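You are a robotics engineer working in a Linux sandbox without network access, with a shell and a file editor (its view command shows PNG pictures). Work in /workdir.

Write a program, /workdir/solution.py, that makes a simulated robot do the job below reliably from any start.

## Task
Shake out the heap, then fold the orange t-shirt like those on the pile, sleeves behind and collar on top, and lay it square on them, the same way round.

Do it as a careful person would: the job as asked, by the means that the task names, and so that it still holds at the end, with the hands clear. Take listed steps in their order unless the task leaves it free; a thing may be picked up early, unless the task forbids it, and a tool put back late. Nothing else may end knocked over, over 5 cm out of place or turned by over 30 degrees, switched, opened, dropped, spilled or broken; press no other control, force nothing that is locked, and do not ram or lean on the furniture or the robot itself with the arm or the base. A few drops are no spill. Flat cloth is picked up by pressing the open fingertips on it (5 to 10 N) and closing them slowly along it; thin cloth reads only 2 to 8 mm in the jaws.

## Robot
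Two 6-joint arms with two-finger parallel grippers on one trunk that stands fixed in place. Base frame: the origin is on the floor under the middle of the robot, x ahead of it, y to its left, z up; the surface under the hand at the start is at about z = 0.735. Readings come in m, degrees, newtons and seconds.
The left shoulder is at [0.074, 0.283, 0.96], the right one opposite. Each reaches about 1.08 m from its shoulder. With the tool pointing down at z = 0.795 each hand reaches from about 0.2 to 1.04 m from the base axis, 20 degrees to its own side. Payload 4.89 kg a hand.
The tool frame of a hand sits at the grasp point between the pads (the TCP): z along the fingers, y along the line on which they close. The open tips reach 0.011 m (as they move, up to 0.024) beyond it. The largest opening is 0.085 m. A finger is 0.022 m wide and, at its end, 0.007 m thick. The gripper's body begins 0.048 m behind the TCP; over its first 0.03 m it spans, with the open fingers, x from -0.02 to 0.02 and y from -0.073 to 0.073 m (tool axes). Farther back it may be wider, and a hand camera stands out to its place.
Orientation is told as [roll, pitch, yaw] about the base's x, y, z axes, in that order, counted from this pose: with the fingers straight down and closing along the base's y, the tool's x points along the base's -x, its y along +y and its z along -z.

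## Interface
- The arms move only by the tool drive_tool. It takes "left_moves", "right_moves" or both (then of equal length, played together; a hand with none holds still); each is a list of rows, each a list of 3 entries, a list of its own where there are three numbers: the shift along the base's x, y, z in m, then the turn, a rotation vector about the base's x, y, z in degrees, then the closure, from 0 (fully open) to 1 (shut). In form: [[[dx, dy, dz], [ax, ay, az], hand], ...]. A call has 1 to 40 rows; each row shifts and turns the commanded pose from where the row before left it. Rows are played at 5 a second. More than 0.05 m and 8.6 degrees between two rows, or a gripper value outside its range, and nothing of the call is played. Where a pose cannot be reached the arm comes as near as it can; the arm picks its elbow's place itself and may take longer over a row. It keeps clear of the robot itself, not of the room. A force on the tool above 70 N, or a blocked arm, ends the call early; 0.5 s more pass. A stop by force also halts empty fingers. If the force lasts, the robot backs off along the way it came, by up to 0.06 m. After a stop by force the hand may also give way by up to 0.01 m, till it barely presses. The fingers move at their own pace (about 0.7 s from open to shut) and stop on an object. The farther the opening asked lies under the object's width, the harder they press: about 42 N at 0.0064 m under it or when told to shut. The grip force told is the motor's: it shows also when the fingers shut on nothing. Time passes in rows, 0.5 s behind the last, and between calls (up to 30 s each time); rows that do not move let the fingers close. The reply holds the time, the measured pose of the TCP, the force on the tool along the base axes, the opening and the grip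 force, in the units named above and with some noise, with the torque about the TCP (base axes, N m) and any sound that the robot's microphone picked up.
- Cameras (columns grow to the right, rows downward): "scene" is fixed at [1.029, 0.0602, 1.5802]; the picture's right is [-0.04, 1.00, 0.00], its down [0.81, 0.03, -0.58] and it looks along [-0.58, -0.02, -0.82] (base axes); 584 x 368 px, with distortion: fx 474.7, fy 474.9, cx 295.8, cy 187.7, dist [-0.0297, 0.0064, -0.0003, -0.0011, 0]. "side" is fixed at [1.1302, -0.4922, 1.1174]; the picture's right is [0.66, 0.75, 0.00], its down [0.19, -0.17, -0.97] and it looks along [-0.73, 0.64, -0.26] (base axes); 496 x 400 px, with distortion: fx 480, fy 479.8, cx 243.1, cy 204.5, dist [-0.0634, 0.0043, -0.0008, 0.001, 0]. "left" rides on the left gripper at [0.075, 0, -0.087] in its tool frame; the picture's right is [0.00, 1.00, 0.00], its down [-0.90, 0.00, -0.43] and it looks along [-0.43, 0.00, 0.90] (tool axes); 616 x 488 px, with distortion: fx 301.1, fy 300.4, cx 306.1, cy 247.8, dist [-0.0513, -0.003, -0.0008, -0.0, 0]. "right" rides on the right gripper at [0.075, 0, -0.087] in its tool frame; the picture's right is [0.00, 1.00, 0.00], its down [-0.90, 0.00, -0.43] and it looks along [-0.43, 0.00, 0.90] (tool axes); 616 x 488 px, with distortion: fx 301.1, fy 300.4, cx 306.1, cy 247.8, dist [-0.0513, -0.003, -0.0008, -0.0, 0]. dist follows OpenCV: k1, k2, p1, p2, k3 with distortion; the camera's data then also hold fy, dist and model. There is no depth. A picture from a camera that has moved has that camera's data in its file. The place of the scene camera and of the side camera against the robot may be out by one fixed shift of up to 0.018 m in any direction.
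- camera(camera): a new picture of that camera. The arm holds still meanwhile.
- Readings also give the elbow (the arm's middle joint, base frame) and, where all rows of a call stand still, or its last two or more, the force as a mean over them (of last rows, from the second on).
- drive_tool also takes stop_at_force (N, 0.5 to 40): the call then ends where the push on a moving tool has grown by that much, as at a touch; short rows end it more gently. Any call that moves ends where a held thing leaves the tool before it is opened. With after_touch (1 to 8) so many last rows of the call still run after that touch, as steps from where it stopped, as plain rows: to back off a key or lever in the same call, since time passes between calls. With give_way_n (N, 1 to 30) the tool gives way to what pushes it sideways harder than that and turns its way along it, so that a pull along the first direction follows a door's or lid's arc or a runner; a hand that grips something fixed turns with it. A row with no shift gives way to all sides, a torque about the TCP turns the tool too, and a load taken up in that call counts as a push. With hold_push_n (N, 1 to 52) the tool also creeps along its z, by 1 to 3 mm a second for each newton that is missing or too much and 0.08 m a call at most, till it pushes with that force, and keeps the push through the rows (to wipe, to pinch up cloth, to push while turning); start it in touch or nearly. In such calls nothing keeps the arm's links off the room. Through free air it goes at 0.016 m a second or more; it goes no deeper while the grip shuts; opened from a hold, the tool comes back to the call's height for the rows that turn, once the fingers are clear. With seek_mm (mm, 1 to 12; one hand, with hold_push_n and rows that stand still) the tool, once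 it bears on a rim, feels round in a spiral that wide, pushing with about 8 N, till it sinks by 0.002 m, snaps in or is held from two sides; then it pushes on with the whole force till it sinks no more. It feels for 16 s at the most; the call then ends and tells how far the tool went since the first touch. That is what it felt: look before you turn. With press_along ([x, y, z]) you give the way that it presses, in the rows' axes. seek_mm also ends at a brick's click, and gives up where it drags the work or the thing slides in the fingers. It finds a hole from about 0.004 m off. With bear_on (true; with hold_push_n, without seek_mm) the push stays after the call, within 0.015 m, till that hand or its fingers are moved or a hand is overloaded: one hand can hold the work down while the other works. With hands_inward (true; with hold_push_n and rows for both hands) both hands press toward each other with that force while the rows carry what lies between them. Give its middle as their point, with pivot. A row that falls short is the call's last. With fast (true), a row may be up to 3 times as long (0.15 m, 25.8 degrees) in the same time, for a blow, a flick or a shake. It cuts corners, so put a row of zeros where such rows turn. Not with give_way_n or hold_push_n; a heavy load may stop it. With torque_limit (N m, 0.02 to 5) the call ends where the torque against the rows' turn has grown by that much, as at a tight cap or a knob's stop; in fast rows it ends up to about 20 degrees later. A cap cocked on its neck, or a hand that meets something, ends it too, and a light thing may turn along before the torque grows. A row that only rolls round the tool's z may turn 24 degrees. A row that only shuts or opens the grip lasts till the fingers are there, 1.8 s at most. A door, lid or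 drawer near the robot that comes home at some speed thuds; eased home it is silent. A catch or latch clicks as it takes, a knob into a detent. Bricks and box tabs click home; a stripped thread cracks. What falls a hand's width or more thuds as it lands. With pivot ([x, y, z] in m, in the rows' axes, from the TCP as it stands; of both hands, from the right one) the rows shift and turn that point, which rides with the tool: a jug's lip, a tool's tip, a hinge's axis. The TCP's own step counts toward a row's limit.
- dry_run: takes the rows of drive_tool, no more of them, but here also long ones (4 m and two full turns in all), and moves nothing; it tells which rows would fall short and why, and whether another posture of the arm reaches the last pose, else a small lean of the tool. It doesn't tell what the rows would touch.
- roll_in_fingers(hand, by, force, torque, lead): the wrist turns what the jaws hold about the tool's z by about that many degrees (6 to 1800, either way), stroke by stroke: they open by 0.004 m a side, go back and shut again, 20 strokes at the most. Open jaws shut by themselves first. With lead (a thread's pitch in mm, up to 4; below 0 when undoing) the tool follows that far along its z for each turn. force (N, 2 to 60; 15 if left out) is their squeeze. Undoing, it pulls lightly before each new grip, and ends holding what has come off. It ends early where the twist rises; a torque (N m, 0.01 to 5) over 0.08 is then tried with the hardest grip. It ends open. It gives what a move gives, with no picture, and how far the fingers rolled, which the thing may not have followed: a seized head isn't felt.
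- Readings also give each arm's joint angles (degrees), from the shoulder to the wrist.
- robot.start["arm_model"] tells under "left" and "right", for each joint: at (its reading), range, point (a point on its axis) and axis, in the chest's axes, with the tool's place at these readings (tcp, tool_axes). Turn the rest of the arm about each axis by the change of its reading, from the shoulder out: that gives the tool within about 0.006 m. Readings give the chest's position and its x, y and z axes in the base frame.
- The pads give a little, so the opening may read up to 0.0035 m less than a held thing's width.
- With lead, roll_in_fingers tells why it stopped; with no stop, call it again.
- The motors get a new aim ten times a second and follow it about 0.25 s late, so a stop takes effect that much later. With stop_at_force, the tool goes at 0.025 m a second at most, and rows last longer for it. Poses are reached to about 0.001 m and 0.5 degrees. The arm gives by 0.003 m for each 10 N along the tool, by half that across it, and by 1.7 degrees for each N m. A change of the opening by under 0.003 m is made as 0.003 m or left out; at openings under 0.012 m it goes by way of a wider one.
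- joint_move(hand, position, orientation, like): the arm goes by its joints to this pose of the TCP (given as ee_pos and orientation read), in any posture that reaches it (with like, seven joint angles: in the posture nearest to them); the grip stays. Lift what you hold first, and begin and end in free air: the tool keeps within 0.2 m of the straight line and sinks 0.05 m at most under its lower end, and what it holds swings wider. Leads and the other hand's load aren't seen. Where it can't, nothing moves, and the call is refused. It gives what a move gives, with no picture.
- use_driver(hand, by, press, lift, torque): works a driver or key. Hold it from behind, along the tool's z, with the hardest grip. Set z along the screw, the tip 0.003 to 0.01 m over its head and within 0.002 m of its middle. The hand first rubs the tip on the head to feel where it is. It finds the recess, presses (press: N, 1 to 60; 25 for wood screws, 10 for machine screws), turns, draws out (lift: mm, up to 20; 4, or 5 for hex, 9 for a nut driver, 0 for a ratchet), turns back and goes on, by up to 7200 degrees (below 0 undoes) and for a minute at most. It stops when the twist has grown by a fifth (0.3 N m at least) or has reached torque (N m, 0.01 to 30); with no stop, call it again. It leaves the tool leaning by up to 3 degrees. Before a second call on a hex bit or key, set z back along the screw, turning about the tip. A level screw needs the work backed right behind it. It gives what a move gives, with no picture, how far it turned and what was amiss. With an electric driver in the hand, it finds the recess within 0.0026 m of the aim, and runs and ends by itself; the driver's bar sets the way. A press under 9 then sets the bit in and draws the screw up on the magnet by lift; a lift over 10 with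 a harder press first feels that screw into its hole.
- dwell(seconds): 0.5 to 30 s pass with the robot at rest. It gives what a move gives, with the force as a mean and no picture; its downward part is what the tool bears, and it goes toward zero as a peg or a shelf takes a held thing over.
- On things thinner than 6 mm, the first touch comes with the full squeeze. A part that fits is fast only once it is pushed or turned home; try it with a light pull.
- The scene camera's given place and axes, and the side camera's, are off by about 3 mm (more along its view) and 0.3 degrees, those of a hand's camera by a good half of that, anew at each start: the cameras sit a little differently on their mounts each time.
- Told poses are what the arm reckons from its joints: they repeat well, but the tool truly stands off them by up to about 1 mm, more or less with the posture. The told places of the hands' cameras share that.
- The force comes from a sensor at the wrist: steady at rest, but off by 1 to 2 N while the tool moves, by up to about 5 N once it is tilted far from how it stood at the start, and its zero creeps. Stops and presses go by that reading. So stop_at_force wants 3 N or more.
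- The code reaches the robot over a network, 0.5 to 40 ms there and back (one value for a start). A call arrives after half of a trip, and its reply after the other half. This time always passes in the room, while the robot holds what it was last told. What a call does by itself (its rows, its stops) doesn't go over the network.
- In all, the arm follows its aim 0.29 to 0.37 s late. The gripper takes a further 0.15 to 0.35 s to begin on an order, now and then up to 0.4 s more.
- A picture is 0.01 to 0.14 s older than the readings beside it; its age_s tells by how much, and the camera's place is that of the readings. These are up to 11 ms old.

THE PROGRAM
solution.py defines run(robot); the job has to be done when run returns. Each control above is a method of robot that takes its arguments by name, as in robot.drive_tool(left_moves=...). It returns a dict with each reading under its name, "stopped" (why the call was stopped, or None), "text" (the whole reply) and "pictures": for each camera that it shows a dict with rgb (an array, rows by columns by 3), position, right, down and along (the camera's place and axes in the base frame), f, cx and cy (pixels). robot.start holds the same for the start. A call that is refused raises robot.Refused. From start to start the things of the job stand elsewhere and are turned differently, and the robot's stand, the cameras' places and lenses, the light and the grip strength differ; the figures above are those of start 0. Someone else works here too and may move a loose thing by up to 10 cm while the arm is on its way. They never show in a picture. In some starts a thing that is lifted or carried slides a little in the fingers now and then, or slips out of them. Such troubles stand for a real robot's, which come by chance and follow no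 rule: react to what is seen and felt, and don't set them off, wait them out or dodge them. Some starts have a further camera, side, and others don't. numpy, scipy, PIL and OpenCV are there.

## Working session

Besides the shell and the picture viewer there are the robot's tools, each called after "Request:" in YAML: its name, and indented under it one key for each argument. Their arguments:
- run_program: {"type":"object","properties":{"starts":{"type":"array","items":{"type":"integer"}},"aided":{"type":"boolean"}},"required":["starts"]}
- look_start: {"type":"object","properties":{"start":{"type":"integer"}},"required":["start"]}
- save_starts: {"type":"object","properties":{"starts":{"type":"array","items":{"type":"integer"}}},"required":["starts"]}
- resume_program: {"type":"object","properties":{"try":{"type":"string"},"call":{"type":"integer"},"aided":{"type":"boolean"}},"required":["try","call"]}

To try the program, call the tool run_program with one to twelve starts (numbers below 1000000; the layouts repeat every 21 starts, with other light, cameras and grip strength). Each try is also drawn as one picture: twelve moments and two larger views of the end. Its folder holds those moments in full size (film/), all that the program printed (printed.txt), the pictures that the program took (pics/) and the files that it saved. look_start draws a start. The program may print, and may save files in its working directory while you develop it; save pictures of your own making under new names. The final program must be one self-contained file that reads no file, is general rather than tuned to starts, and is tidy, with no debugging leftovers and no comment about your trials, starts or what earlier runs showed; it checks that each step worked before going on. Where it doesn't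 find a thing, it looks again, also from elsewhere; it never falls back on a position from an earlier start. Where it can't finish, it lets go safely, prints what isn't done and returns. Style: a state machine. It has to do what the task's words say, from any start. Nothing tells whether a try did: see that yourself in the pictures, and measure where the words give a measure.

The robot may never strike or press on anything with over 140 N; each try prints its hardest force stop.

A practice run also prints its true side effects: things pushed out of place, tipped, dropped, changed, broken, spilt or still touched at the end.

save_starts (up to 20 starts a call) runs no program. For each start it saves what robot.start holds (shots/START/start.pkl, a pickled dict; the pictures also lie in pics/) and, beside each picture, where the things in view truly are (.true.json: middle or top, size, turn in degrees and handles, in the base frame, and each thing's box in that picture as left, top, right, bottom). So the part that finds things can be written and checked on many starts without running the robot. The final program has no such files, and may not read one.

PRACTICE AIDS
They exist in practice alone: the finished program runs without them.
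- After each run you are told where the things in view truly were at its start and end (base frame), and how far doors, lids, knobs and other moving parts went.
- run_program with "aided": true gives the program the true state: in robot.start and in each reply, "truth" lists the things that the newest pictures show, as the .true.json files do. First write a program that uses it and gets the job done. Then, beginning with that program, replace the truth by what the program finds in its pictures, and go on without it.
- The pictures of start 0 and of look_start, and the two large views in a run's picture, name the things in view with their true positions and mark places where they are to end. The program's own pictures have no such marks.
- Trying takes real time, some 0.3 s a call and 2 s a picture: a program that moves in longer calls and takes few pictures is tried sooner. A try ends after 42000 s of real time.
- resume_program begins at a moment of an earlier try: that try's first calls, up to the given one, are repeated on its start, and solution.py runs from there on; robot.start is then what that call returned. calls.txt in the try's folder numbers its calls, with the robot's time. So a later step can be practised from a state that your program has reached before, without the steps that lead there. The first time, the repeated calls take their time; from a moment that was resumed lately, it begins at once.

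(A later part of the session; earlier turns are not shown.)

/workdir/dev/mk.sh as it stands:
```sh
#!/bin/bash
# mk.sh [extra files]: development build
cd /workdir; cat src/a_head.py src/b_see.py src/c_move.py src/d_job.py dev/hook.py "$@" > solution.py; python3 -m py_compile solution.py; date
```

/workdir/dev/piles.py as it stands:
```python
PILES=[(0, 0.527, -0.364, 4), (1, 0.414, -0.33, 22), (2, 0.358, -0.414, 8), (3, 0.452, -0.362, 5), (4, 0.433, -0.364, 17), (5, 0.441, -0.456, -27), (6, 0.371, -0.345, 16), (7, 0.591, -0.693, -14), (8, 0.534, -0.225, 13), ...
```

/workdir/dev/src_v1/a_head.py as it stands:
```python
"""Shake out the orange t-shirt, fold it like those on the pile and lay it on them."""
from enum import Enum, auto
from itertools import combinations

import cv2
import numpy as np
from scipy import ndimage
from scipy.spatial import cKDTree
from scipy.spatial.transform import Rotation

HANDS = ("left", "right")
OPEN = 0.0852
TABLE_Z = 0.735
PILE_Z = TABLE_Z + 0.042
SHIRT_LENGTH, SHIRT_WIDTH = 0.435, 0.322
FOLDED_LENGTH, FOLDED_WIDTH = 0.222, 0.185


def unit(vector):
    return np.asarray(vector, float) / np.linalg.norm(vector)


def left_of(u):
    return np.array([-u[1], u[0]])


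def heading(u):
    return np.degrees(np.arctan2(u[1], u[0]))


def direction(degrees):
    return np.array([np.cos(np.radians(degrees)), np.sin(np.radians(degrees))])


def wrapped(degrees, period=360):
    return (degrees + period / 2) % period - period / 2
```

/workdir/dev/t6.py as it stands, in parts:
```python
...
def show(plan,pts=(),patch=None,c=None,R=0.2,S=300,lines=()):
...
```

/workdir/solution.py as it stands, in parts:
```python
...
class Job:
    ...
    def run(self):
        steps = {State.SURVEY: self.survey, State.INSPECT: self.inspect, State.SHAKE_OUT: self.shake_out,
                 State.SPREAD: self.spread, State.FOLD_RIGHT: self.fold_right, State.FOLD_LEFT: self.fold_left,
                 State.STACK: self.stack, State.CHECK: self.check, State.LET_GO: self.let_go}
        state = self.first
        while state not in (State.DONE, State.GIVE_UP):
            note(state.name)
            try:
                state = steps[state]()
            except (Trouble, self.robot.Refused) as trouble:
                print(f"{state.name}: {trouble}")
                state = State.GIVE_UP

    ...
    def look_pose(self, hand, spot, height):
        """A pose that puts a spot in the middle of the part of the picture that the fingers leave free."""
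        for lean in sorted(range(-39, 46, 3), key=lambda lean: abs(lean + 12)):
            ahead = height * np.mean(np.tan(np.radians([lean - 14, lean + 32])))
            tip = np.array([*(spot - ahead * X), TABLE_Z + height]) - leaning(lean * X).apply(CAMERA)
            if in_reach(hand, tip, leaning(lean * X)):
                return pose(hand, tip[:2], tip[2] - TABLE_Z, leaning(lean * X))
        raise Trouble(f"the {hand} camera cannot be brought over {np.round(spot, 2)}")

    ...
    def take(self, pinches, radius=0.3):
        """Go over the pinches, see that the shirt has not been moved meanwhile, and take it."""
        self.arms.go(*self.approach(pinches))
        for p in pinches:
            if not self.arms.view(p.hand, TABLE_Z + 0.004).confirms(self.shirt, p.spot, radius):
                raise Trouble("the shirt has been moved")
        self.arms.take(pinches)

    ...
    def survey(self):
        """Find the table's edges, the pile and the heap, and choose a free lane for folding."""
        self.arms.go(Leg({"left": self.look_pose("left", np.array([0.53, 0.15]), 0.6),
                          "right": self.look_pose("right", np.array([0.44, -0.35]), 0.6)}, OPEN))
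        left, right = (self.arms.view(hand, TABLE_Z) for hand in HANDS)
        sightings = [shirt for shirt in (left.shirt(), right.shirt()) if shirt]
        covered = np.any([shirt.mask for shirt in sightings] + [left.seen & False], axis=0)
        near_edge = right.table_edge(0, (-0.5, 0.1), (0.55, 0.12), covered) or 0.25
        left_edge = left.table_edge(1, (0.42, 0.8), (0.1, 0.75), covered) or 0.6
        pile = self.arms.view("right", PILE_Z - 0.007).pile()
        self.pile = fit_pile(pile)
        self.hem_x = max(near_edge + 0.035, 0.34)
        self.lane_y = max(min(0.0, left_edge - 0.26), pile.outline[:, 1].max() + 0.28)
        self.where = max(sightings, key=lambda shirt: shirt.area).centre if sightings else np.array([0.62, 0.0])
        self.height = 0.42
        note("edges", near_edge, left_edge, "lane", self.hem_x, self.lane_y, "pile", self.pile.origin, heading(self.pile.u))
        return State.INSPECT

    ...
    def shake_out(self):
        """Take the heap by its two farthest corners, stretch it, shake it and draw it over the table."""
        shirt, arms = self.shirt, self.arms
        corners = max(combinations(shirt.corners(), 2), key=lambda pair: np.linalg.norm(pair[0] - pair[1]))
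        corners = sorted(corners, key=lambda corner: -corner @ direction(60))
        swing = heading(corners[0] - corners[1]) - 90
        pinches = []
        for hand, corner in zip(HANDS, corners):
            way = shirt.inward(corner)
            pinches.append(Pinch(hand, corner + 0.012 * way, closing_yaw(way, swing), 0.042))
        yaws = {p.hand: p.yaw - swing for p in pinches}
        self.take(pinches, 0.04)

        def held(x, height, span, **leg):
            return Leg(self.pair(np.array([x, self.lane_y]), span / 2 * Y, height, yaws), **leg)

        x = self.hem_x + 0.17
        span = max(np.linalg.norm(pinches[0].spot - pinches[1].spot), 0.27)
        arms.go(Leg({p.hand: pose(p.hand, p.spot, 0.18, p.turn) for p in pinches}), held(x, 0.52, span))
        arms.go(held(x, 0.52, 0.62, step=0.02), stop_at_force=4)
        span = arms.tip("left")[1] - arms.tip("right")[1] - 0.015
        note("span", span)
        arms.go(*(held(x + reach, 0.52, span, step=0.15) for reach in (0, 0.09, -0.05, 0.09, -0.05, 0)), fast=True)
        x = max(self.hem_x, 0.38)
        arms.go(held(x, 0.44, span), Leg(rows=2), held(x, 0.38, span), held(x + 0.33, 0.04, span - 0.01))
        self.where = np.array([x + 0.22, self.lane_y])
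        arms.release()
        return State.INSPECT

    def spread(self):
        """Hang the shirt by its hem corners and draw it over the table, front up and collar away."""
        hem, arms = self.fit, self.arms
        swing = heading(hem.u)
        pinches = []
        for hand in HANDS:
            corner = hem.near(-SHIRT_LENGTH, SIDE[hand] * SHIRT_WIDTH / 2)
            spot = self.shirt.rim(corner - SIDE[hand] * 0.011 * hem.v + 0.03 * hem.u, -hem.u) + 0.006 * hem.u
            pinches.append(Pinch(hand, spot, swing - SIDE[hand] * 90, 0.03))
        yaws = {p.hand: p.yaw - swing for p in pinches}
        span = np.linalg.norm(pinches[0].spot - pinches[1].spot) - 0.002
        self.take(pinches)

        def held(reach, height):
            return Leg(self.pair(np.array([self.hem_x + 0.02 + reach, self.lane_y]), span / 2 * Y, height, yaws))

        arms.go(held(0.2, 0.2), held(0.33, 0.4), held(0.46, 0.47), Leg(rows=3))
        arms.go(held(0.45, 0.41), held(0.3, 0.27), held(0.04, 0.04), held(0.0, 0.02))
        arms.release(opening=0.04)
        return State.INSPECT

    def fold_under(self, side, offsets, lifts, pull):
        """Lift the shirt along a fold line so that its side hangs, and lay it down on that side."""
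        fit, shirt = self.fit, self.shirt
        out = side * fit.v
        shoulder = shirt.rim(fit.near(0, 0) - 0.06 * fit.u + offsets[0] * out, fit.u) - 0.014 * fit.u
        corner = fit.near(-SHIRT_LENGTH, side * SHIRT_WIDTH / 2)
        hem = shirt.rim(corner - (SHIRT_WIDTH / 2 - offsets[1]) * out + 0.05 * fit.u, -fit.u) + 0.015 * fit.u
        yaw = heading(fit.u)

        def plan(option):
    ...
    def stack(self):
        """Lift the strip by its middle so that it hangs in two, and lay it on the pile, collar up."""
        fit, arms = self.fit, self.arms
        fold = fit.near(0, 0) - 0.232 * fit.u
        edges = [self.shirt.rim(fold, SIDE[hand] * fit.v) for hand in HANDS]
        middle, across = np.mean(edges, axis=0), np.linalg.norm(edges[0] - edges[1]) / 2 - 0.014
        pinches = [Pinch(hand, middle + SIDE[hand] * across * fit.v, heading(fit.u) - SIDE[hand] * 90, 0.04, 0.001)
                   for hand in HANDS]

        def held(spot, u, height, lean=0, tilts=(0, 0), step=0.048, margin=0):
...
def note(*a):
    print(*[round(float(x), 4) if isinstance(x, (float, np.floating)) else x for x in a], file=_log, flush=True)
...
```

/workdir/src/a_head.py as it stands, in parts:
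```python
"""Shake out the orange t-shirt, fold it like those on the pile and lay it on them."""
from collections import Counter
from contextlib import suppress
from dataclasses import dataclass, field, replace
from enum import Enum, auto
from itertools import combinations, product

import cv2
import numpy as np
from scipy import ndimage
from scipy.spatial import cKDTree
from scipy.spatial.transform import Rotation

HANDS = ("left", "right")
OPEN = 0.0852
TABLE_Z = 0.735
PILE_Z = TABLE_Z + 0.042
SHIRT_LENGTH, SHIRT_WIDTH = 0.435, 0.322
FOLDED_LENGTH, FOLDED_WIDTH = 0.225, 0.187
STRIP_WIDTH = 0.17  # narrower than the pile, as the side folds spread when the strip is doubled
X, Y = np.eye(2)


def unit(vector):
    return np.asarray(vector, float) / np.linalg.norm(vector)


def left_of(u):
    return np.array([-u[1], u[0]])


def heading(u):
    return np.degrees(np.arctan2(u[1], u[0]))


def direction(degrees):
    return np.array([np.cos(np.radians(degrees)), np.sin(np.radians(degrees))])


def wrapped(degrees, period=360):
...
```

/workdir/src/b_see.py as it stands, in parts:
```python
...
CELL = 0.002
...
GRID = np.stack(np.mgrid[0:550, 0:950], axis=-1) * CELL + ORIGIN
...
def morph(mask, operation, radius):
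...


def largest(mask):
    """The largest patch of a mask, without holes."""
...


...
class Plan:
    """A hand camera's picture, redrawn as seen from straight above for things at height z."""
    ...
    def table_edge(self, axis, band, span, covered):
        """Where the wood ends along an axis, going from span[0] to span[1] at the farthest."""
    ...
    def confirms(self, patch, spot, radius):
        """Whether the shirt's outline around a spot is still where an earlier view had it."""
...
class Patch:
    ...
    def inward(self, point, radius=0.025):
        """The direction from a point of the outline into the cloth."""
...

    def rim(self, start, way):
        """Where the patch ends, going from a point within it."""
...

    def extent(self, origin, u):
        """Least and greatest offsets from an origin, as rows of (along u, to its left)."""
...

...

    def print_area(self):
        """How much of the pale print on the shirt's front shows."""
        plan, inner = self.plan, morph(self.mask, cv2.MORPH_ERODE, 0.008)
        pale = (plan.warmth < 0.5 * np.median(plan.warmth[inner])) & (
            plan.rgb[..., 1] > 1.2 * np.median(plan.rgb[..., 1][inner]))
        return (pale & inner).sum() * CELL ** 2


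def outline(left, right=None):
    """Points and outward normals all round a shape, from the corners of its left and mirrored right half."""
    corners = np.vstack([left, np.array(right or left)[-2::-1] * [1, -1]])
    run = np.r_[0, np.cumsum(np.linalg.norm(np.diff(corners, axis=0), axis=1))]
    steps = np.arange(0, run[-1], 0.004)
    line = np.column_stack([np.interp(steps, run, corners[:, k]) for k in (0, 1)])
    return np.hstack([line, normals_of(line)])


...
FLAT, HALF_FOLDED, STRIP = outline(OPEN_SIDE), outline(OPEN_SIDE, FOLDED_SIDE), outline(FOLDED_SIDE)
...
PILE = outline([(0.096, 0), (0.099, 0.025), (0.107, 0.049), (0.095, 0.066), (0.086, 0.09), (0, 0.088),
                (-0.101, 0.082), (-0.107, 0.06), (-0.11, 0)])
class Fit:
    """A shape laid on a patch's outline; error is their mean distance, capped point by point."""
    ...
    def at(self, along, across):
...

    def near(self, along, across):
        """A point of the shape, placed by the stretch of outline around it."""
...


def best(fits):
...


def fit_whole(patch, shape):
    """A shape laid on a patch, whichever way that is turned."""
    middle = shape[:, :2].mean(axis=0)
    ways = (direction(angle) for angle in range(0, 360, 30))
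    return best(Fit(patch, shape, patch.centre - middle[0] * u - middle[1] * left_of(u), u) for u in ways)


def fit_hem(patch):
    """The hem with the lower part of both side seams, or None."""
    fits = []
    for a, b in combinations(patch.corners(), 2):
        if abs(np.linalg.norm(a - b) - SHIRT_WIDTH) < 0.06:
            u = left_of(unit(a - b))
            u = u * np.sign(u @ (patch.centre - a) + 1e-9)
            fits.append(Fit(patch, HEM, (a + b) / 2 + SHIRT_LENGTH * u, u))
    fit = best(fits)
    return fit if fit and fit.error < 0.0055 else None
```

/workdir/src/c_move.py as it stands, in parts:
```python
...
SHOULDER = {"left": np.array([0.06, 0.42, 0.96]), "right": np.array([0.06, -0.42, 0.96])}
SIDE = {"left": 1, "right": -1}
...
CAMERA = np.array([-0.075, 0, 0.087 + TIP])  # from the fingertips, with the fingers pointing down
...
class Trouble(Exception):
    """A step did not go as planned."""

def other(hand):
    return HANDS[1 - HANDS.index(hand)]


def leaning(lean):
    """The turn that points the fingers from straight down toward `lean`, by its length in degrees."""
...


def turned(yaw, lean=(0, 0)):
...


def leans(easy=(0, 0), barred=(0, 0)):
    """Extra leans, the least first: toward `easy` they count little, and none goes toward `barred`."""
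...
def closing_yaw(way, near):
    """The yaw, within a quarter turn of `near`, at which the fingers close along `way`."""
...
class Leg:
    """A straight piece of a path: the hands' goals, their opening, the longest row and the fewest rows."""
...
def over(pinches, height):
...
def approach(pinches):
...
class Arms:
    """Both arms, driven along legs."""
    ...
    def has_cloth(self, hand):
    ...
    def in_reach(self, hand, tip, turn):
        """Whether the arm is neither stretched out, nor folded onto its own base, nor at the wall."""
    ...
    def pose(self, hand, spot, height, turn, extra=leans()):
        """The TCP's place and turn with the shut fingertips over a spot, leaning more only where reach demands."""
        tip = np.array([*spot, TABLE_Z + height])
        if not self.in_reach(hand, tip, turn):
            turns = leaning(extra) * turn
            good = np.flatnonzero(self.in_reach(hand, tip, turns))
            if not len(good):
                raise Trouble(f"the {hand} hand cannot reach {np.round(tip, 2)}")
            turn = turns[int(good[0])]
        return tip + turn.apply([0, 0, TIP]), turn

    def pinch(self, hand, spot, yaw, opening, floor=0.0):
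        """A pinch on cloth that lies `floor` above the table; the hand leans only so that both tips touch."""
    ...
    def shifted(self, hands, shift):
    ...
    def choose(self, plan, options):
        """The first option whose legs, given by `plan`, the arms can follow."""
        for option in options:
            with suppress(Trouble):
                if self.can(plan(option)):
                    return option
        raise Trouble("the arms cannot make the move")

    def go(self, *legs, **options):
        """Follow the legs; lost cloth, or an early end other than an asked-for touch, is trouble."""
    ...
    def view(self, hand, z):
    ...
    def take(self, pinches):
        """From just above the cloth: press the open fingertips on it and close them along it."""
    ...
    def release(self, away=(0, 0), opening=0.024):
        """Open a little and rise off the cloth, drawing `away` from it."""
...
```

```bash
cd /workdir; python3 - <<'E'
p='/workdir/src/b_see.py'; s=open(p).read()
old=s[s.index("    def print_area("):s.index("def outline(left")]
new='''    def print_spot(self):
        """The middle of the pale print on the shirt's front, or None if it does not show."""
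        plan, inner = self.plan, morph(self.mask, cv2.MORPH_ERODE, 0.008)
        pale = inner & (plan.warmth < 0.5 * np.median(plan.warmth[inner])) & (
            plan.rgb[..., 1] > 1.2 * np.median(plan.rgb[..., 1][inner]))
        return GRID[largest(pale)].mean(axis=0) if pale.sum() * CELL ** 2 > 0.0015 else None


'''
s=s.replace(old,new)
old=s[s.index("def fit_whole("):s.index("def fit_hem(")]
new='''def fit_whole(patch, shape, print_spot=None):
    """A shape laid on a patch, whichever way that is turned; a shirt's print has to lie on its chest."""
    middle = shape[:, :2].mean(axis=0)
    ways = (direction(angle) for angle in range(0, 360, 30))
    fits = [Fit(patch, shape, patch.centre - middle[0] * u - middle[1] * left_of(u), u) for u in ways]
    if print_spot is not None:
        for fit in fits:
            fit.error += max(np.linalg.norm(fit.at(-0.165, 0) - print_spot) - 0.02, 0)
    return best(fits)


'''
s=s.replace(old,new)
open(p,'w').write(s)
E
cat > src/d_job.py <<'E'


# ---------------------------------------------------------------- the job

class State(Enum):
    SURVEY = auto()
    INSPECT = auto()
    SHAKE_OUT = auto()
    PULL_NEARER = auto()
    SPREAD = auto()
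    FOLD_RIGHT = auto()
    FOLD_LEFT = auto()
    LOCATE_PILE = auto()
    FETCH_PILE = auto()
    STACK = auto()
    CHECK = auto()
    TAKE_BACK = auto()
    RECOVER = auto()
    FINISH = auto()
    END = auto()


TRIES = {State.INSPECT: 30, State.SHAKE_OUT: 7, State.SPREAD: 7, State.STACK: 4, State.TAKE_BACK: 2,
         State.RECOVER: 12}
SEARCH_SPOTS = np.array([(0.6, 0.15), (0.55, -0.35), (0.75, -0.1), (0.65, -0.6), (0.45, -0.05)])

# The lay on the pile: fingertips along it from its middle, above it, and the share of the hands' final lean.
LAY_PATH = ((0.105, 0.235, 0), (0.075, 0.195, 0), (0, 0.135, 0.4), (-0.065, 0.07, 0.85), (-0.092, 0.03, 1),
            (-0.092, 0.03, 1), (-0.097, 0.09, 1))
LAY_POSTURES = list(product((0, -8, -16, -24, -32), ((0, 0), (12, 0), (12, 12), (24, 0))))


class Job:
    def __init__(self, robot):
        self.robot, self.arms = robot, Arms(robot)
        self.visits = Counter()
        self.hem_x = self.lane_y = None     # where the open shirt is to lie
        self.where = SEARCH_SPOTS[0]        # where to look for the shirt first
        self.shirt = self.fit = None        # the shirt as last seen, and the shape laid on it
        self.pile = self.pile_home = None   # the pile as last seen, and its place if it has been fetched
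        self.stacked = False

    def run(self):
        state = self.first
        while state is not State.END:
            note("==", state.name)
            self.visits[state] += 1
            if self.visits[state] > TRIES.get(state, 6):
                print(f"{state.name} has been tried too often.")
                state = State.FINISH
            try:
                state = getattr(self, state.name.lower())()
            except (Trouble, self.robot.Refused) as trouble:
                print(f"{state.name}: {trouble}")
                note("!!", trouble)
                state = State.END if state is State.FINISH else State.RECOVER
        print("The shirt lies folded on the pile." if self.stacked else
              "Not done: the shirt does not lie neatly folded on the pile.")

    first = State.SURVEY

    # ---- looking

    def look_pose(self, hand, spot, height):
        """A pose that puts a spot in the middle of the part of the picture that the fingers leave free."""
        for lean in sorted(range(-39, 46, 3), key=lambda lean: abs(lean + 12)):
            ahead = height * np.mean(np.tan(np.radians([lean - 14, lean + 32])))
            tip = np.array([*(spot - ahead * X), TABLE_Z + height]) - leaning(lean * X).apply(CAMERA)
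            if self.arms.in_reach(hand, tip, leaning(lean * X)):
                return self.arms.pose(hand, tip[:2], tip[2] - TABLE_Z, leaning(lean * X))
        raise Trouble(f"the {hand} camera cannot be brought over {np.round(spot, 2)}")

    def parked(self, hand):
        return Leg({hand: self.arms.pose(hand, [0.52, SIDE[hand] * 0.38], 0.32, turned(0))}, OPEN)

    def travel(self, poses):
        """Open the hands and take them to poses, clear of the table and of each other; the rest is parked."""
        arms = self.arms
        low = [hand for hand in HANDS if arms.tip(hand)[2] < TABLE_Z + 0.13]
        rise = Leg({hand: arms.pose(hand, arms.tip(hand)[:2], 0.14, arms.aim[hand][1]) for hand in low})
        left, right = (self.parked(hand) for hand in HANDS)
        goal = Leg({**left.poses, **right.poses, **poses}, OPEN)
        detours = [[], [left], [right], [left, right], [right, left]]
        arms.go(*arms.choose(list, [[rise, *detour, goal] for detour in detours]))

    def look_at(self, spot, height, z):
        hand = "left" if spot[1] > -0.08 else "right"
        self.travel({hand: self.look_pose(hand, spot, height)})
        return self.arms.view(hand, z)

    def find(self, thing, spot, height, z):
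        """The whole outline of a thing from above; where it is not at the spot, look from other places."""
        spots, found = [spot, *SEARCH_SPOTS], []
        while spots and len(found) < 3:
            patch = None
            with suppress(Trouble):
                patch = thing(self.look_at(spots.pop(0), height, z))
            if patch and patch.whole:
                return patch
            if patch:
                found.append(patch)
                spots.insert(0, patch.outline.min(axis=0) / 2 + patch.outline.max(axis=0) / 2 + 0.02 * X)
            height = 0.64
        if not found:
            raise Trouble(f"the {thing.__name__} is not to be seen")
        return max(found, key=lambda patch: patch.area)

    def find_pile(self, spot):
        fit = fit_whole(self.find(Plan.pile, spot, 0.42, PILE_TOP), PILE)
        note("pile", fit.origin, heading(fit.u), fit.error)
        if fit.error > 0.005:
            raise Trouble("the pile's outline is not clear")
        self.pile = fit

    def on_pile(self, points, margin=0.0):
        offset = np.abs((points - self.pile.origin) @ np.column_stack([self.pile.u, self.pile.v]))
        return np.all(offset < np.array([FOLDED_LENGTH, FOLDED_WIDTH]) / 2 + margin, axis=-1)

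    # ---- handling

    def pick(self, plan, options, radius=0.3):
        """Take the shirt by the first plan of pinches and legs that the arms can follow; return those legs."""
        arms = self.arms

        def rehearsal(way):
            pinches, legs = plan(way[1])
            return way[0] + approach(pinches) + [over(pinches, 0.003)] + legs

        parking = [Leg({**self.parked("left").poses, **self.parked("right").poses})]
        detour, option = arms.choose(rehearsal, [(detour, option) for option in options for detour in ([], parking)])
        note("option", option, len(detour))
        pinches, legs = plan(option)
        arms.go(*detour, *approach(pinches))
        for p in pinches:
            if not arms.view(p.hand, TABLE_Z + 0.004).confirms(self.shirt, p.spot, radius):
                raise Trouble("the shirt has been moved")
        arms.take(pinches)
        return legs

    def corner_pinch(self, hand, corner, near_yaw, twist=0):
        """A pinch that closes from a corner of the shirt into the cloth."""
        way = self.shirt.inward(corner)
        depth = 0.012 + 0.004 * (self.visits[State.RECOVER] % 3)
        return self.arms.pinch(hand, corner + depth * way, closing_yaw(way, near_yaw) + twist, 0.042)

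    def farthest_corners(self):
        """The two corners of the shirt that lie farthest apart, as the left and the right hand would take them."""
        pair = max(combinations(self.shirt.corners(), 2), key=lambda pair: np.linalg.norm(pair[0] - pair[1]))
        return sorted(pair, key=lambda corner: -corner @ direction(60))

    def carried(self, pinches, middle, height, turn, span, **leg):
        """Both pinches at a height, `span` apart around a middle, turned together from how they lay."""
        across = span / 2 * direction(heading(pinches[0].spot - pinches[1].spot) + turn)
        return Leg({p.hand: self.arms.pose(p.hand, middle + sign * across, height, turned(p.yaw + turn), leans(X))
                    for p, sign in zip(pinches, (1, -1))}, **leg)

    def hoist(self, pinches, middle, height, turn, span):
        """Legs that raise both pinches and bring them round to hang the shirt over a middle."""
        start = (pinches[0].spot + pinches[1].spot) / 2
        lying = np.linalg.norm(pinches[0].spot - pinches[1].spot)
        return [self.carried(pinches, start + (middle - start) * share, height * rise, turn * share,
                             lying + (span - lying) * share)
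                for share, rise in ((0, 0.25), (0.3, 0.55), (0.65, 0.85), (1, 1))]

    def fold_under(self, side, offsets, lifts, pull):
        """Lift the shirt along a fold line so that its side hangs, and lay it down on that side."""
        fit, shirt, arms = self.fit, self.shirt, self.arms
        out = side * fit.v
        shoulder = shirt.rim(fit.near(0, 0) - 0.06 * fit.u + offsets[0] * out, fit.u) - 0.014 * fit.u
        corner = fit.near(-SHIRT_LENGTH, side * SHIRT_WIDTH / 2)
        hem = shirt.rim(corner - (SHIRT_WIDTH / 2 - offsets[1]) * out + 0.05 * fit.u, -fit.u) + 0.015 * fit.u
        lifts = np.array(lifts)

        def plan(option):
            roll, far = option
            pinches = [arms.pinch(hand, spot, heading(fit.u), 0.035) for hand, spot in ((far, shoulder), (other(far), hem))]

            def held(inward, heights, share, step):
                return Leg({p.hand: arms.pose(p.hand, p.spot - d * out, h, leaning(-share * roll * out) * p.turn, leans(fit.u))
                            for p, d, h in zip(pinches, np.broadcast_to(inward, 2), np.broadcast_to(heights, 2))},
                           step=step)

            return pinches, [held(0.3 * lifts, 0.5 * lifts, 0.3, 0.04), held(0.95 * lifts, lifts, 0.7, 0.04), Leg(),
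                             held((0.07, 0.06), (0.09, 0.08), 0.85, 0.03), held(0.01, 0.03, 1, 0.03),
                             held(-pull, (0.016, 0.014), 1, 0.03)]

        nearer = sorted(HANDS, key=lambda hand: np.linalg.norm(shoulder + 0.05 * out - SHOULDER[hand][:2]))
        arms.go(*self.pick(plan, list(product((35, 25, 12), nearer))))
        arms.release(0.022 * out)
        self.where = fit.at(-SHIRT_LENGTH / 2, 0)
        return State.INSPECT

    def doubled(self, spot, u, height, half_span, lean=0, tilts=(0, 0), step=0.048):
        """Both hands on the fold of the doubled strip; they lean along it, and tilt toward each other."""
        poses = {}
        for hand, tilt in zip(HANDS, tilts):
            out = SIDE[hand] * left_of(u)
            turn = leaning(lean * u) * turned(heading(u) - SIDE[hand] * 90, -tilt * out)
            poses[hand] = self.arms.pose(hand, spot + half_span * out, height, turn, leans(u, out))
        return Leg(poses, step=step)

    def lay(self, posture, half_span, margin=0.0):
        """Legs that lay the doubled strip on the pile, open and rise; a margin rehearses them with less room."""
        lean, tilts = posture
        legs = [self.doubled(self.pile.at(along - share * margin, 0), self.pile.u, PILE_Z - TABLE_Z + height,
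                             half_span - share * margin / 2, share * lean, share * np.array(tilts), 0.03)
                for along, height, share in LAY_PATH]
        legs[-2].opening, legs[-2].rows = 0.035, 2
        return legs

    def follow_pile(self):
        """With the doubled strip hanging before the pile: whether the pile is found elsewhere than thought."""
        rear, fits = PILE[PILE[:, 0] < 0.02], []
        for hand in HANDS:
            patch = self.arms.view(hand, PILE_TOP).pile()
            if patch:
                starts = (self.pile.origin, patch.centre, patch.centre + 0.04 * self.pile.u)
                fits.append(best(Fit(patch, rear, origin, self.pile.u) for origin in starts))
        note("follow", [(fit.origin - self.pile.origin, round(heading(fit.u) - heading(self.pile.u), 1), round(fit.error, 4)) for fit in fits])
        fit = best(fits)
        if not fit:
            raise Trouble("the pile is no longer to be seen")
        moved = np.linalg.norm(fit.origin - self.pile.origin) > 0.015 or fit.u @ self.pile.u < np.cos(np.radians(6))
        if moved:
            self.pile = fit
        return moved

    def slide_pile(self, goal):
        """Slide the pile over the table, with the open right fingers low against one of its long sides."""
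        pile, arms = self.pile, self.arms
        way = pile.v * np.sign((goal - pile.origin) @ pile.v)
        turn = turned(closing_yaw(pile.u, heading(-way)), 30 * way)

        def behind(centre, gap, height, step=0.048):
            spot = centre - (FOLDED_WIDTH / 2 + 0.007 + gap) * way
            return Leg({"right": arms.pose("right", spot, height, turn, leans(-way))}, step=step)

        self.travel(behind(pile.origin, 0.03, 0.16).poses)
        arms.go(behind(pile.origin, 0.03, 0.0, 0.03), behind(pile.origin, 0, 0.0, 0.015),
                *(behind(centre, 0, 0.0, 0.02) for centre in np.linspace(pile.origin, goal, 4)[1:]),
                behind(goal, 0.03, 0.0), behind(goal, 0.04, 0.16))

    # ---- states

    def survey(self):
        """Find the table's edges, the pile and the heap, and choose a free lane for folding."""
        arms = self.arms
        self.travel({"left": self.look_pose("left", np.array([0.53, 0.15]), 0.6),
                     "right": self.look_pose("right", np.array([0.44, -0.35]), 0.6)})
        left, right = (arms.view(hand, TABLE_Z) for hand in HANDS)
        sightings = [shirt for shirt in (left.shirt(), right.shirt()) if shirt]
        covered = np.any([shirt.mask for shirt in sightings] + [left.seen & False], axis=0)
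        near_edge = right.table_edge(0, (-0.5, 0.1), (0.55, 0.12), covered)
        left_edge = left.table_edge(1, (0.42, 0.8), (0.1, 0.75), covered)
        arms.wall_y = right.table_edge(1, (0.4, 0.7), (-0.45, -1.05), covered)
        if sightings:
            self.where = max(sightings, key=lambda shirt: shirt.area).centre
        pile = arms.view("right", PILE_TOP).pile()
        self.pile = fit_whole(pile, PILE) if pile and pile.whole else None
        if not self.pile or self.pile.error > 0.003:
            self.find_pile(pile.centre if pile else SEARCH_SPOTS[1])
        self.hem_x = max(near_edge + 0.035, 0.34)
        self.lane_y = max(min(0.0, left_edge - 0.26), self.pile.patch.outline[:, 1].max() + 0.28)
        note("edges", near_edge, left_edge, arms.wall_y, "lane", self.hem_x, self.lane_y, "pile", self.pile.origin, heading(self.pile.u))
        return State.INSPECT

    def inspect(self):
        """Look at the shirt and tell from its outline what it needs next."""
        height = 0.6 if self.visits[State.SHAKE_OUT] else 0.42
        self.shirt = shirt = self.find(Plan.shirt, self.where, height, TABLE_Z + 0.004)
        self.where = shirt.centre
        if self.on_pile(shirt.points, -0.02).sum() * CELL ** 2 > 0.003:
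            return State.TAKE_BACK
        print_spot = shirt.print_spot()
        stages = ((STRIP, 0.065, State.LOCATE_PILE), (HALF_FOLDED, 0.095, State.FOLD_LEFT), (FLAT, 0.125, State.FOLD_RIGHT))
        for shape, least_area, state in stages:
            self.fit = fit = fit_whole(shirt, shape, print_spot)
            note(state.name, "area", shirt.area, "error", fit.error, fit.origin, heading(fit.u), "print", print_spot, shirt.extent(fit.origin, fit.u).T.ravel())
            if print_spot is not None and fit.error < 0.007 and shirt.area > least_area and abs(heading(fit.u)) < 20:
                return state
        return State.SPREAD if fit_hem(shirt) else State.SHAKE_OUT

    def shake_out(self):
        """Take the heap by its two farthest corners, stretch it, shake it and draw it over the table."""
        arms, corners = self.arms, self.farthest_corners()
        x = max(self.hem_x, 0.38)
        hang = np.array([x + 0.13, self.lane_y])
        span = max(np.linalg.norm(corners[0] - corners[1]) - 0.024, 0.27)

        def turn(pinches):
            return wrapped(90 - heading(pinches[0].spot - pinches[1].spot))

        def plan(twists):
            near_yaw = (heading(corners[0] - corners[1]) - 90) / 2
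            pinches = [self.corner_pinch(*each, near_yaw, twist) for each, twist in zip(zip(HANDS, corners), twists)]
            return pinches, self.hoist(pinches, hang, 0.52, turn(pinches), span)

        def held(x, height, span, **leg):
            return self.carried(arms.holding, np.array([x, self.lane_y]), height, turn(arms.holding), span, **leg)

        try:
            legs = self.pick(plan, [(0, 0), (25, 0), (-25, 0), (0, 180), (180, 0)], 0.04)
        except OutOfReach:
            return State.PULL_NEARER
        arms.go(*legs)
        arms.go(held(hang[0], 0.52, 0.62, step=0.02), stop_at_force=4)
        span = arms.tip("left")[1] - arms.tip("right")[1] - 0.015
        note("span", span)
        arms.go(*(held(hang[0] + reach, 0.52, span, step=0.15) for reach in (0, 0.09, -0.05, 0.09, -0.05, 0)), fast=True)
        arms.go(held(x, 0.44, span), Leg(rows=2), held(x, 0.38, span), held(x + 0.33, 0.04, span - 0.01))
        arms.release()
        self.where = np.array([x + 0.22, self.lane_y])
        return State.INSPECT

    def pull_nearer(self):
        """One hand cannot reach its corner: the other hand draws that corner toward it."""
        corners = dict(zip(HANDS, self.farthest_corners()))
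        far = max(HANDS, key=lambda hand: np.linalg.norm(corners[hand] - SHOULDER[hand][:2]))
        hand, start = other(far), corners[far]
        way = np.array([self.hem_x + 0.22, self.lane_y + SIDE[far] * 0.2]) - start
        goal = start + unit(way) * min(np.linalg.norm(way), 0.3)

        def plan(twist):
            p = self.corner_pinch(hand, start, 0, twist)
            stops = ((p.spot, 0.06), ((p.spot + goal) / 2, 0.12), (goal, 0.025))
            return [p], [Leg({hand: self.arms.pose(hand, spot, height, p.turn)}) for spot, height in stops]

        self.travel({})
        self.arms.go(*self.pick(plan, (0, 25, -25, 180), 0.04))
        self.arms.release()
        self.where = (goal + corners[hand]) / 2
        return State.INSPECT

    def spread(self):
        """Hang the shirt by its hem corners and draw it over the table, front up and collar away."""
        shirt, arms, hem = self.shirt, self.arms, fit_hem(self.shirt)
        back_up = shirt.print_spot() is None and shirt.area > 0.125
        spots = [shirt.rim(hem.near(-SHIRT_LENGTH, side * SHIRT_WIDTH / 2) - side * 0.011 * hem.v + 0.03 * hem.u, -hem.u)
                 + 0.006 * hem.u for side in ((-1, 1) if back_up else (1, -1))]
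        span = np.linalg.norm(spots[0] - spots[1]) - 0.002

        def plan(sideways):
            """Where the hands would have to cross, they swap corners and lay the shirt sideways first."""
            left, right = spots[::-1] if sideways else spots
            swing = wrapped(heading(left - right) - 90)
            if abs(swing) > 115:
                raise Trouble("the arms would cross")
            turn = -90 * sideways - swing
            end, u = (np.array([self.hem_x + 0.25, self.lane_y - 0.2]), Y) if sideways else (np.array([self.hem_x + 0.02, self.lane_y]), X)
            pinches = [arms.pinch(hand, spot, closing_yaw(hem.u, -turn / 2 - SIDE[hand] * 20), 0.03)
                       for hand, spot in zip(HANDS, (left, right))]
            path = ((0.45, 0.41), (0.3, 0.27), (0.04, 0.04), (0, 0.02))
            return pinches, self.hoist(pinches, end + 0.46 * u, 0.47, turn, span) + [Leg(rows=3)] + [
                self.carried(pinches, end + reach * u, height, turn, span) for reach, height in path]

        try:
            legs = self.pick(plan, (False, True))
        except OutOfReach:
            return State.SHAKE_OUT
        arms.go(*legs)
        arms.release(opening=0.04)
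        self.where = np.array([self.hem_x + SHIRT_LENGTH / 2, self.lane_y])
        return State.INSPECT

    def fold_right(self):
        return self.fold_under(-1, (0.074, 0.078), (0.17, 0.12), 0.035)

    def fold_left(self):
        return self.fold_under(1, (0.083, 0.084), (0.145, 0.115), 0.008)

    def locate_pile(self):
        """Look at the pile afresh, and see that both hands can reach over it."""
        self.find_pile(self.pile.origin)
        try:
            self.lay(LAY_POSTURES[0], STRIP_WIDTH / 2)
        except OutOfReach:
            return State.FETCH_PILE
        return State.STACK

    def fetch_pile(self):
        """Slide the pile next to the strip, for the time being."""
        if self.pile_home is None:
            self.pile_home = self.pile.origin
        beside = self.shirt.outline[:, 1].min() - 0.22
        goal = np.array([np.clip(self.pile.origin[0] - 0.05, self.hem_x + 0.1, 0.6), max(beside, self.pile.origin[1] + 0.05)])
        self.slide_pile(goal)
        self.find_pile(goal)
        return State.INSPECT

    def stack(self):
        """Lift the strip by its middle so that it hangs in two, and lay it on the pile, collar up."""
        fit, arms = self.fit, self.arms
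        fold = fit.near(0, 0) - 0.229 * fit.u
        edges = [self.shirt.rim(fold, SIDE[hand] * fit.v) for hand in HANDS]
        middle, half_span = np.mean(edges, axis=0), max(np.linalg.norm(edges[0] - edges[1]) / 2 - 0.012, 0.07)

        def plan(_):
            pinches = [arms.pinch(hand, middle + SIDE[hand] * half_span * fit.v, heading(fit.u) - SIDE[hand] * 90, 0.04, 0.001)
                       for hand in HANDS]
            return pinches, [self.doubled(middle + 0.01 * fit.u, fit.u, 0.1, half_span),
                             self.doubled(middle, fit.u, 0.29, half_span)]

        arms.go(*self.pick(plan, [None]))
        for _ in range(4):
            posture = arms.choose(lambda posture: self.lay(posture, half_span, 0.015), LAY_POSTURES)
            note("posture", posture)
            legs = self.lay(posture, half_span)
            arms.go(legs[0], Leg(rows=2))
            if not self.follow_pile():
                break
        arms.go(*legs[1:-2])
        arms.holding = []
        self.where = self.pile.origin
        arms.go(*legs[-2:])
        return State.CHECK

    def check(self):
        """Measure the folded shirt against the pile under it."""
        self.shirt = packet = self.find(Plan.shirt, self.pile.origin, 0.5, PILE_Z + 0.018)
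        edges = packet.extent(self.pile.origin, self.pile.u)
        size, wanted = edges[1] - edges[0], np.array([FOLDED_LENGTH, FOLDED_WIDTH])
        uncovered = packet.plan.pile()
        note("packet", edges.T.ravel(), size, packet.area / size.prod(), packet.print_spot(), uncovered and uncovered.area)
        self.stacked = bool(np.all(np.abs(edges - np.outer([-0.5, 0.5], wanted)) < 0.027) and np.all(np.abs(size - wanted) < 0.03)
                            and packet.area > 0.75 * size.prod() and packet.print_spot() is not None and not uncovered)
        return State.FINISH if self.stacked else State.TAKE_BACK

    def take_back(self):
        """Lift the shirt off the pile with one hand, and lay it out to begin again."""
        shirt, arms = self.shirt, self.arms
        inner = GRID[morph(shirt.mask, cv2.MORPH_ERODE, 0.012)]
        inner = inner[self.on_pile(inner, -0.025)]
        if not len(inner):
            return State.SHAKE_OUT
        spot = inner[np.argmax(inner @ (self.pile.u + self.pile.v))]
        self.travel({})
        p = arms.pinch("right", spot, heading(self.pile.u), 0.04, PILE_Z - TABLE_Z + 0.002)
        arms.go(*approach([p]))
        arms.take([p])
        self.lay_out(p)
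        return State.INSPECT

    def lay_out(self, p):
        """Hang the shirt from one hand and draw it across the lane, so that it comes to lie long."""
        arms, side = self.arms, SIDE[p.hand]
        arms.holding = [p]
        self.where = np.array([self.hem_x + 0.22, self.lane_y])
        stops = ((arms.tip(p.hand)[:2], 0.35), (self.where, 0.55), (self.where - side * 0.22 * Y, 0.5),
                 (self.where + side * 0.25 * Y, 0.03))
        arms.go(*(Leg({p.hand: arms.pose(p.hand, spot, height, turned(np.clip(p.yaw, -90, 90)))}) for spot, height in stops))
        arms.release()

    def put_down(self):
        """Lay down whatever is held: back where it was taken if that is near, else out in the lane."""
        arms = self.arms
        pinches, arms.holding = arms.holding, []
        held = [p for p in pinches if arms.has_cloth(p.hand)]
        if held and max(np.linalg.norm(arms.aim[p.hand][0] - p.place) for p in held) > 0.25:
            free = other(held[0].hand)
            arms.go(Leg(arms.shifted([free], 0), opening=0.04, rows=2))
            arms.go(Leg({free: arms.pose(free, arms.tip(free)[:2], max(arms.tip(free)[2] - TABLE_Z, 0.2), arms.aim[free][1])}),
                    self.parked(free))
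            self.lay_out(held[0])
        elif pinches:
            arms.go(replace(over(pinches, 0.015), opening=None))
            arms.holding = pinches
            arms.release()

    def recover(self):
        self.put_down()
        return State.INSPECT if self.lane_y is not None else State.SURVEY

    def finish(self):
        """Let go, put the pile back if it was fetched, and take the hands away."""
        self.put_down()
        for _ in range(3):
            if self.pile_home is None or np.linalg.norm(self.pile.origin - self.pile_home) < 0.025:
                break
            self.slide_pile(self.pile_home)
            top = self.find(Plan.shirt if self.stacked else Plan.pile, self.pile_home, 0.5, PILE_Z + 0.018 * self.stacked)
            self.pile.origin = top.centre
            note("returned", top.centre - self.pile_home)
        self.travel({})
        return State.END


def run(robot):
    Job(robot).run()
E
python3 - <<'E'
p='/workdir/src/c_move.py'; s=open(p).read()
s=s.replace('''def other(hand):''','''class OutOfReach(Trouble):
    """A move was not begun, as the arms cannot make it."""


def other(hand):''')
s=s.replace('raise Trouble(f"the {hand} hand cannot reach','raise OutOfReach(f"the {hand} hand cannot reach').replace('raise Trouble("the arms cannot make the move")','raise OutOfReach("the arms cannot make the move")')
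open(p,'w').write(s)
p='/workdir/src/a_head.py'; s=open(p).read()
s=s.replace("PILE_Z = TABLE_Z + 0.042\n","PILE_Z = TABLE_Z + 0.042\nPILE_TOP = PILE_Z - 0.007  # the height of the top shirt's rounded outline\n")
open(p,'w').write(s)
E
dev/mk.sh; python3 -m pyflakes solution.py 2>/dev/null | head
```

```text
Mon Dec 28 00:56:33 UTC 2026
```

```bash
cd /workdir; cat > dev/mock.py <<'E'
import sys,json,glob,os,traceback
src=''.join(open(f'src/{n}.py').read() for n in ('a_head','b_see','c_move','d_job'))
V='-v' in sys.argv
def note(*a):
    if V: print('   ',*[round(float(x),4) if isinstance(x,(float,np.floating)) else x for x in a])
exec(compile(src,'solution.py','exec')); np.set_printoptions(precision=3,suppress=True)
exec(open('dev/piles.py').read())
EDGES={0:(.28,-.71),1:(.23,-.71),2:(.19,-.714),3:(.29,-.66),4:(.24,-.756),5:(.19,-.714),6:(.19,-.706),7:(.385,-.958),8:(.29,-.61),9:(.285,-.66)}
def poly(shape,o,u): return o+shape[:,:2]@np.vstack([u,left_of(u)])
class Mock:
    class Refused(Exception): pass
    def __init__(s,k):
        _,x,y,a=PILES[k]; s.pile=[np.array([x,y]),direction(a)]; s.near,s.wall=EDGES.get(k,(max(.19,x-.24),y-.27))
        T=[]
        for f in glob.glob(f'shots/{k}/pics/*.true.json'):
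            t=json.load(open(f)); T+= t if isinstance(t,list) else t['things']
        o=[x for x in T if 'orange' in x['name']][0]; a,b=[np.array(c[:2]) for c in o['own_corners'][2:]]
        s.heap(a,b)
        s.p={'left':[np.array([.69,.35,1.03]),Rotation.identity(),OPEN],'right':[np.array([.55,-.28,1.08]),Rotation.identity(),OPEN]}
        s.start=s.read(); s.t=0; s.z=TABLE_Z; s.calls=0
    def heap(s,a,b):
        m=(a+b)/2; v=left_of(unit(b-a)); s.shirt=np.array([a,m+.085*v+.3*(a-m),m+.085*v+.3*(b-m),b,m-.085*v+.3*(b-m),m-.085*v+.3*(a-m)]); s.sun=None
    def read(s,**k):
        d={'stopped':None,'text':'',**k}
        for h,(p,r,o) in s.p.items():
            fl=TABLE_Z+(0.042 if np.linalg.norm(p[:2]-s.pile[0])<.12 else 0)
            d.update({h+'_ee_pos':p.tolist(),h+'_orientation':r.as_euler('xyz',degrees=True).tolist(),h+'_opening':o or 0.003,h+'_force':[0,0,7. if p[2]<fl+.03 else 0.]})
        return d
    def dry_run(s,**k):
        for m in k.values():
            assert len(m)<=40
            if sum(np.linalg.norm(r[0]) for r in m)>4 or sum(np.linalg.norm(r[1]) for r in m)>720: raise s.Refused('dry too long')
        return {'text':'ok'}
    def drive_tool(s,fast=False,stop_at_force=None,**k):
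        n={len(m) for m in k.values()}; assert len(n)==1 and 1<=max(n)<=40; s.t+=max(n)*.2+.5; s.calls+=1
        for i in range(max(n)):
            for h,m in k.items():
                d,a,c=m[i]; f=3 if fast else 1; assert np.linalg.norm(d)<=.05*f and np.linalg.norm(a)<=8.6*f and 0<=c<=1; json.dumps(m)
                p=s.p[h[:-6]]; p[0]=p[0]+d; p[1]=Rotation.from_rotvec(a,degrees=True)*p[1]; p[2]=(1-c)*OPEN
                assert p[0][2]>TABLE_Z+.015
            if stop_at_force and s.p['left'][0][1]-s.p['right'][0][1]>.49: return s.read(stopped='force')
        return s.read()
    def camera(s,camera):
        p,r,_=s.p[camera]; R=r.as_matrix()@np.diag([-1,1,-1]); c=dict(position=p+R@[.075,0,-.087],right=R@[0,1,0],down=R@unit([-.9,0,-.43]),along=R@unit([-.43,0,.9]),f=301.,cx=306.,cy=247.)
        im=np.full((488,616,3),150,np.uint8)
        def fill(P,z,col):
            P=np.vstack([np.linspace(a,b,12) for a,b in zip(P,np.roll(P,-1,0))]) if len(P)<20 else P
            d=np.c_[P,np.full(len(P),z)]-c['position']; w=np.maximum(d@c['along'],.01)
            cv2.fillPoly(im,[np.round(16*np.c_[d@c['right']/w*301+306,d@c['down']/w*301+247]).astype(np.int32)],col,cv2.LINE_AA,4)
        fill(np.array([[s.near,s.wall],[s.near+.8,s.wall],[s.near+.8,s.wall+1.2],[s.near,s.wall+1.2]]),TABLE_Z,(135,100,75))
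        fill(poly(PILE,*s.pile),PILE_TOP,(70,100,160))
        if s.shirt is not None: fill(s.shirt,s.z+.004,(205,120,62))
        if s.sun is not None: fill(s.sun+.031*direction(np.arange(0,360,15)).T,s.z+.004,(230,220,170))
        return s.read(pictures={camera:{**c,'rgb':im}})
def test(k):
    m=Mock(k); job=Job(m); seq=[]
    def wrap(name,after):
        f=getattr(job,name)
        def g(*a):
            seq.append(name); r=f(*a); after(r,*a); return r
        setattr(job,name,g)
    def lie(shape,dy=0):
        o=np.array([job.hem_x+.44,job.lane_y+dy]); m.shirt=poly(shape,o,X); m.sun=o-.165*X
    def shaken(r):
        if r is State.INSPECT: x=max(job.hem_x,.38)+.05; m.shirt=np.array([(x,-.16),(x+.2,-.16),(x+.26,-.23),(x+.26,.23),(x+.2,.16),(x,.16)])+[0,job.lane_y]
    def pulled(r): t=job.arms.tip('right')[:2]; a=job.farthest_corners()[1]; m.heap(a,t)
    def stacked(r):
        m.z=PILE_Z+.014; m.shirt=poly(PILE*1.03,*m.pile); m.sun=m.pile[0]-.05*m.pile[1]
    def slid(r,goal):
        if m.z>PILE_Z: m.shirt=m.shirt+goal-m.pile[0]; m.sun=m.sun+goal-m.pile[0]
        m.pile[0]=goal
    wrap('shake_out',shaken); wrap('pull_nearer',pulled); wrap('spread',lambda r:lie(FLAT)); wrap('fold_right',lambda r:lie(HALF_FOLDED,-.04)); wrap('fold_left',lambda r:lie(STRIP,-.02)); wrap('stack',stacked); wrap('slide_pile',slid)
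    job.run(); print(k,round(m.t),m.calls,' '.join(seq))
for k in [int(a) for a in sys.argv[1:] if a!='-v'] or range(20):
    try: test(k)
    except Exception: print(k,traceback.format_exc()[-700:])
E
dev/mk.sh; time python3 dev/mock.py 2>&1 | cut -c1-200 | grep -v "^The shirt lies" | head -70
```

```text
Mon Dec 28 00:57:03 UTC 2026
0 91 39 shake_out spread fold_right fold_left stack
1 90 39 shake_out spread fold_right fold_left stack
2 92 39 shake_out spread fold_right fold_left stack
3 90 39 shake_out spread fold_right fold_left stack
4 91 39 shake_out spread fold_right fold_left stack
5 92 39 shake_out spread fold_right fold_left stack
6 90 39 shake_out spread fold_right fold_left stack
7 139 55 shake_out pull_nearer shake_out spread fold_right fold_left slide_pile stack slide_pile
8 92 39 shake_out spread fold_right fold_left stack
9 92 39 shake_out spread fold_right fold_left stack
10 95 40 shake_out spread fold_right fold_left stack
11 93 39 shake_out spread fold_right fold_left stack
12 94 39 shake_out spread fold_right fold_left stack
13 91 39 shake_out spread fold_right fold_left stack
14 91 39 shake_out spread fold_right fold_left stack
15 92 39 shake_out spread fold_right fold_left stack
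16 91 39 shake_out spread fold_right fold_left stack
17 91 39 shake_out spread fold_right fold_left stack
18 91 39 shake_out spread fold_right fold_left stack
19 92 39 shake_out spread fold_right fold_left stack
real	0m44.921s
user	0m44.355s
sys	0m1.319s
```

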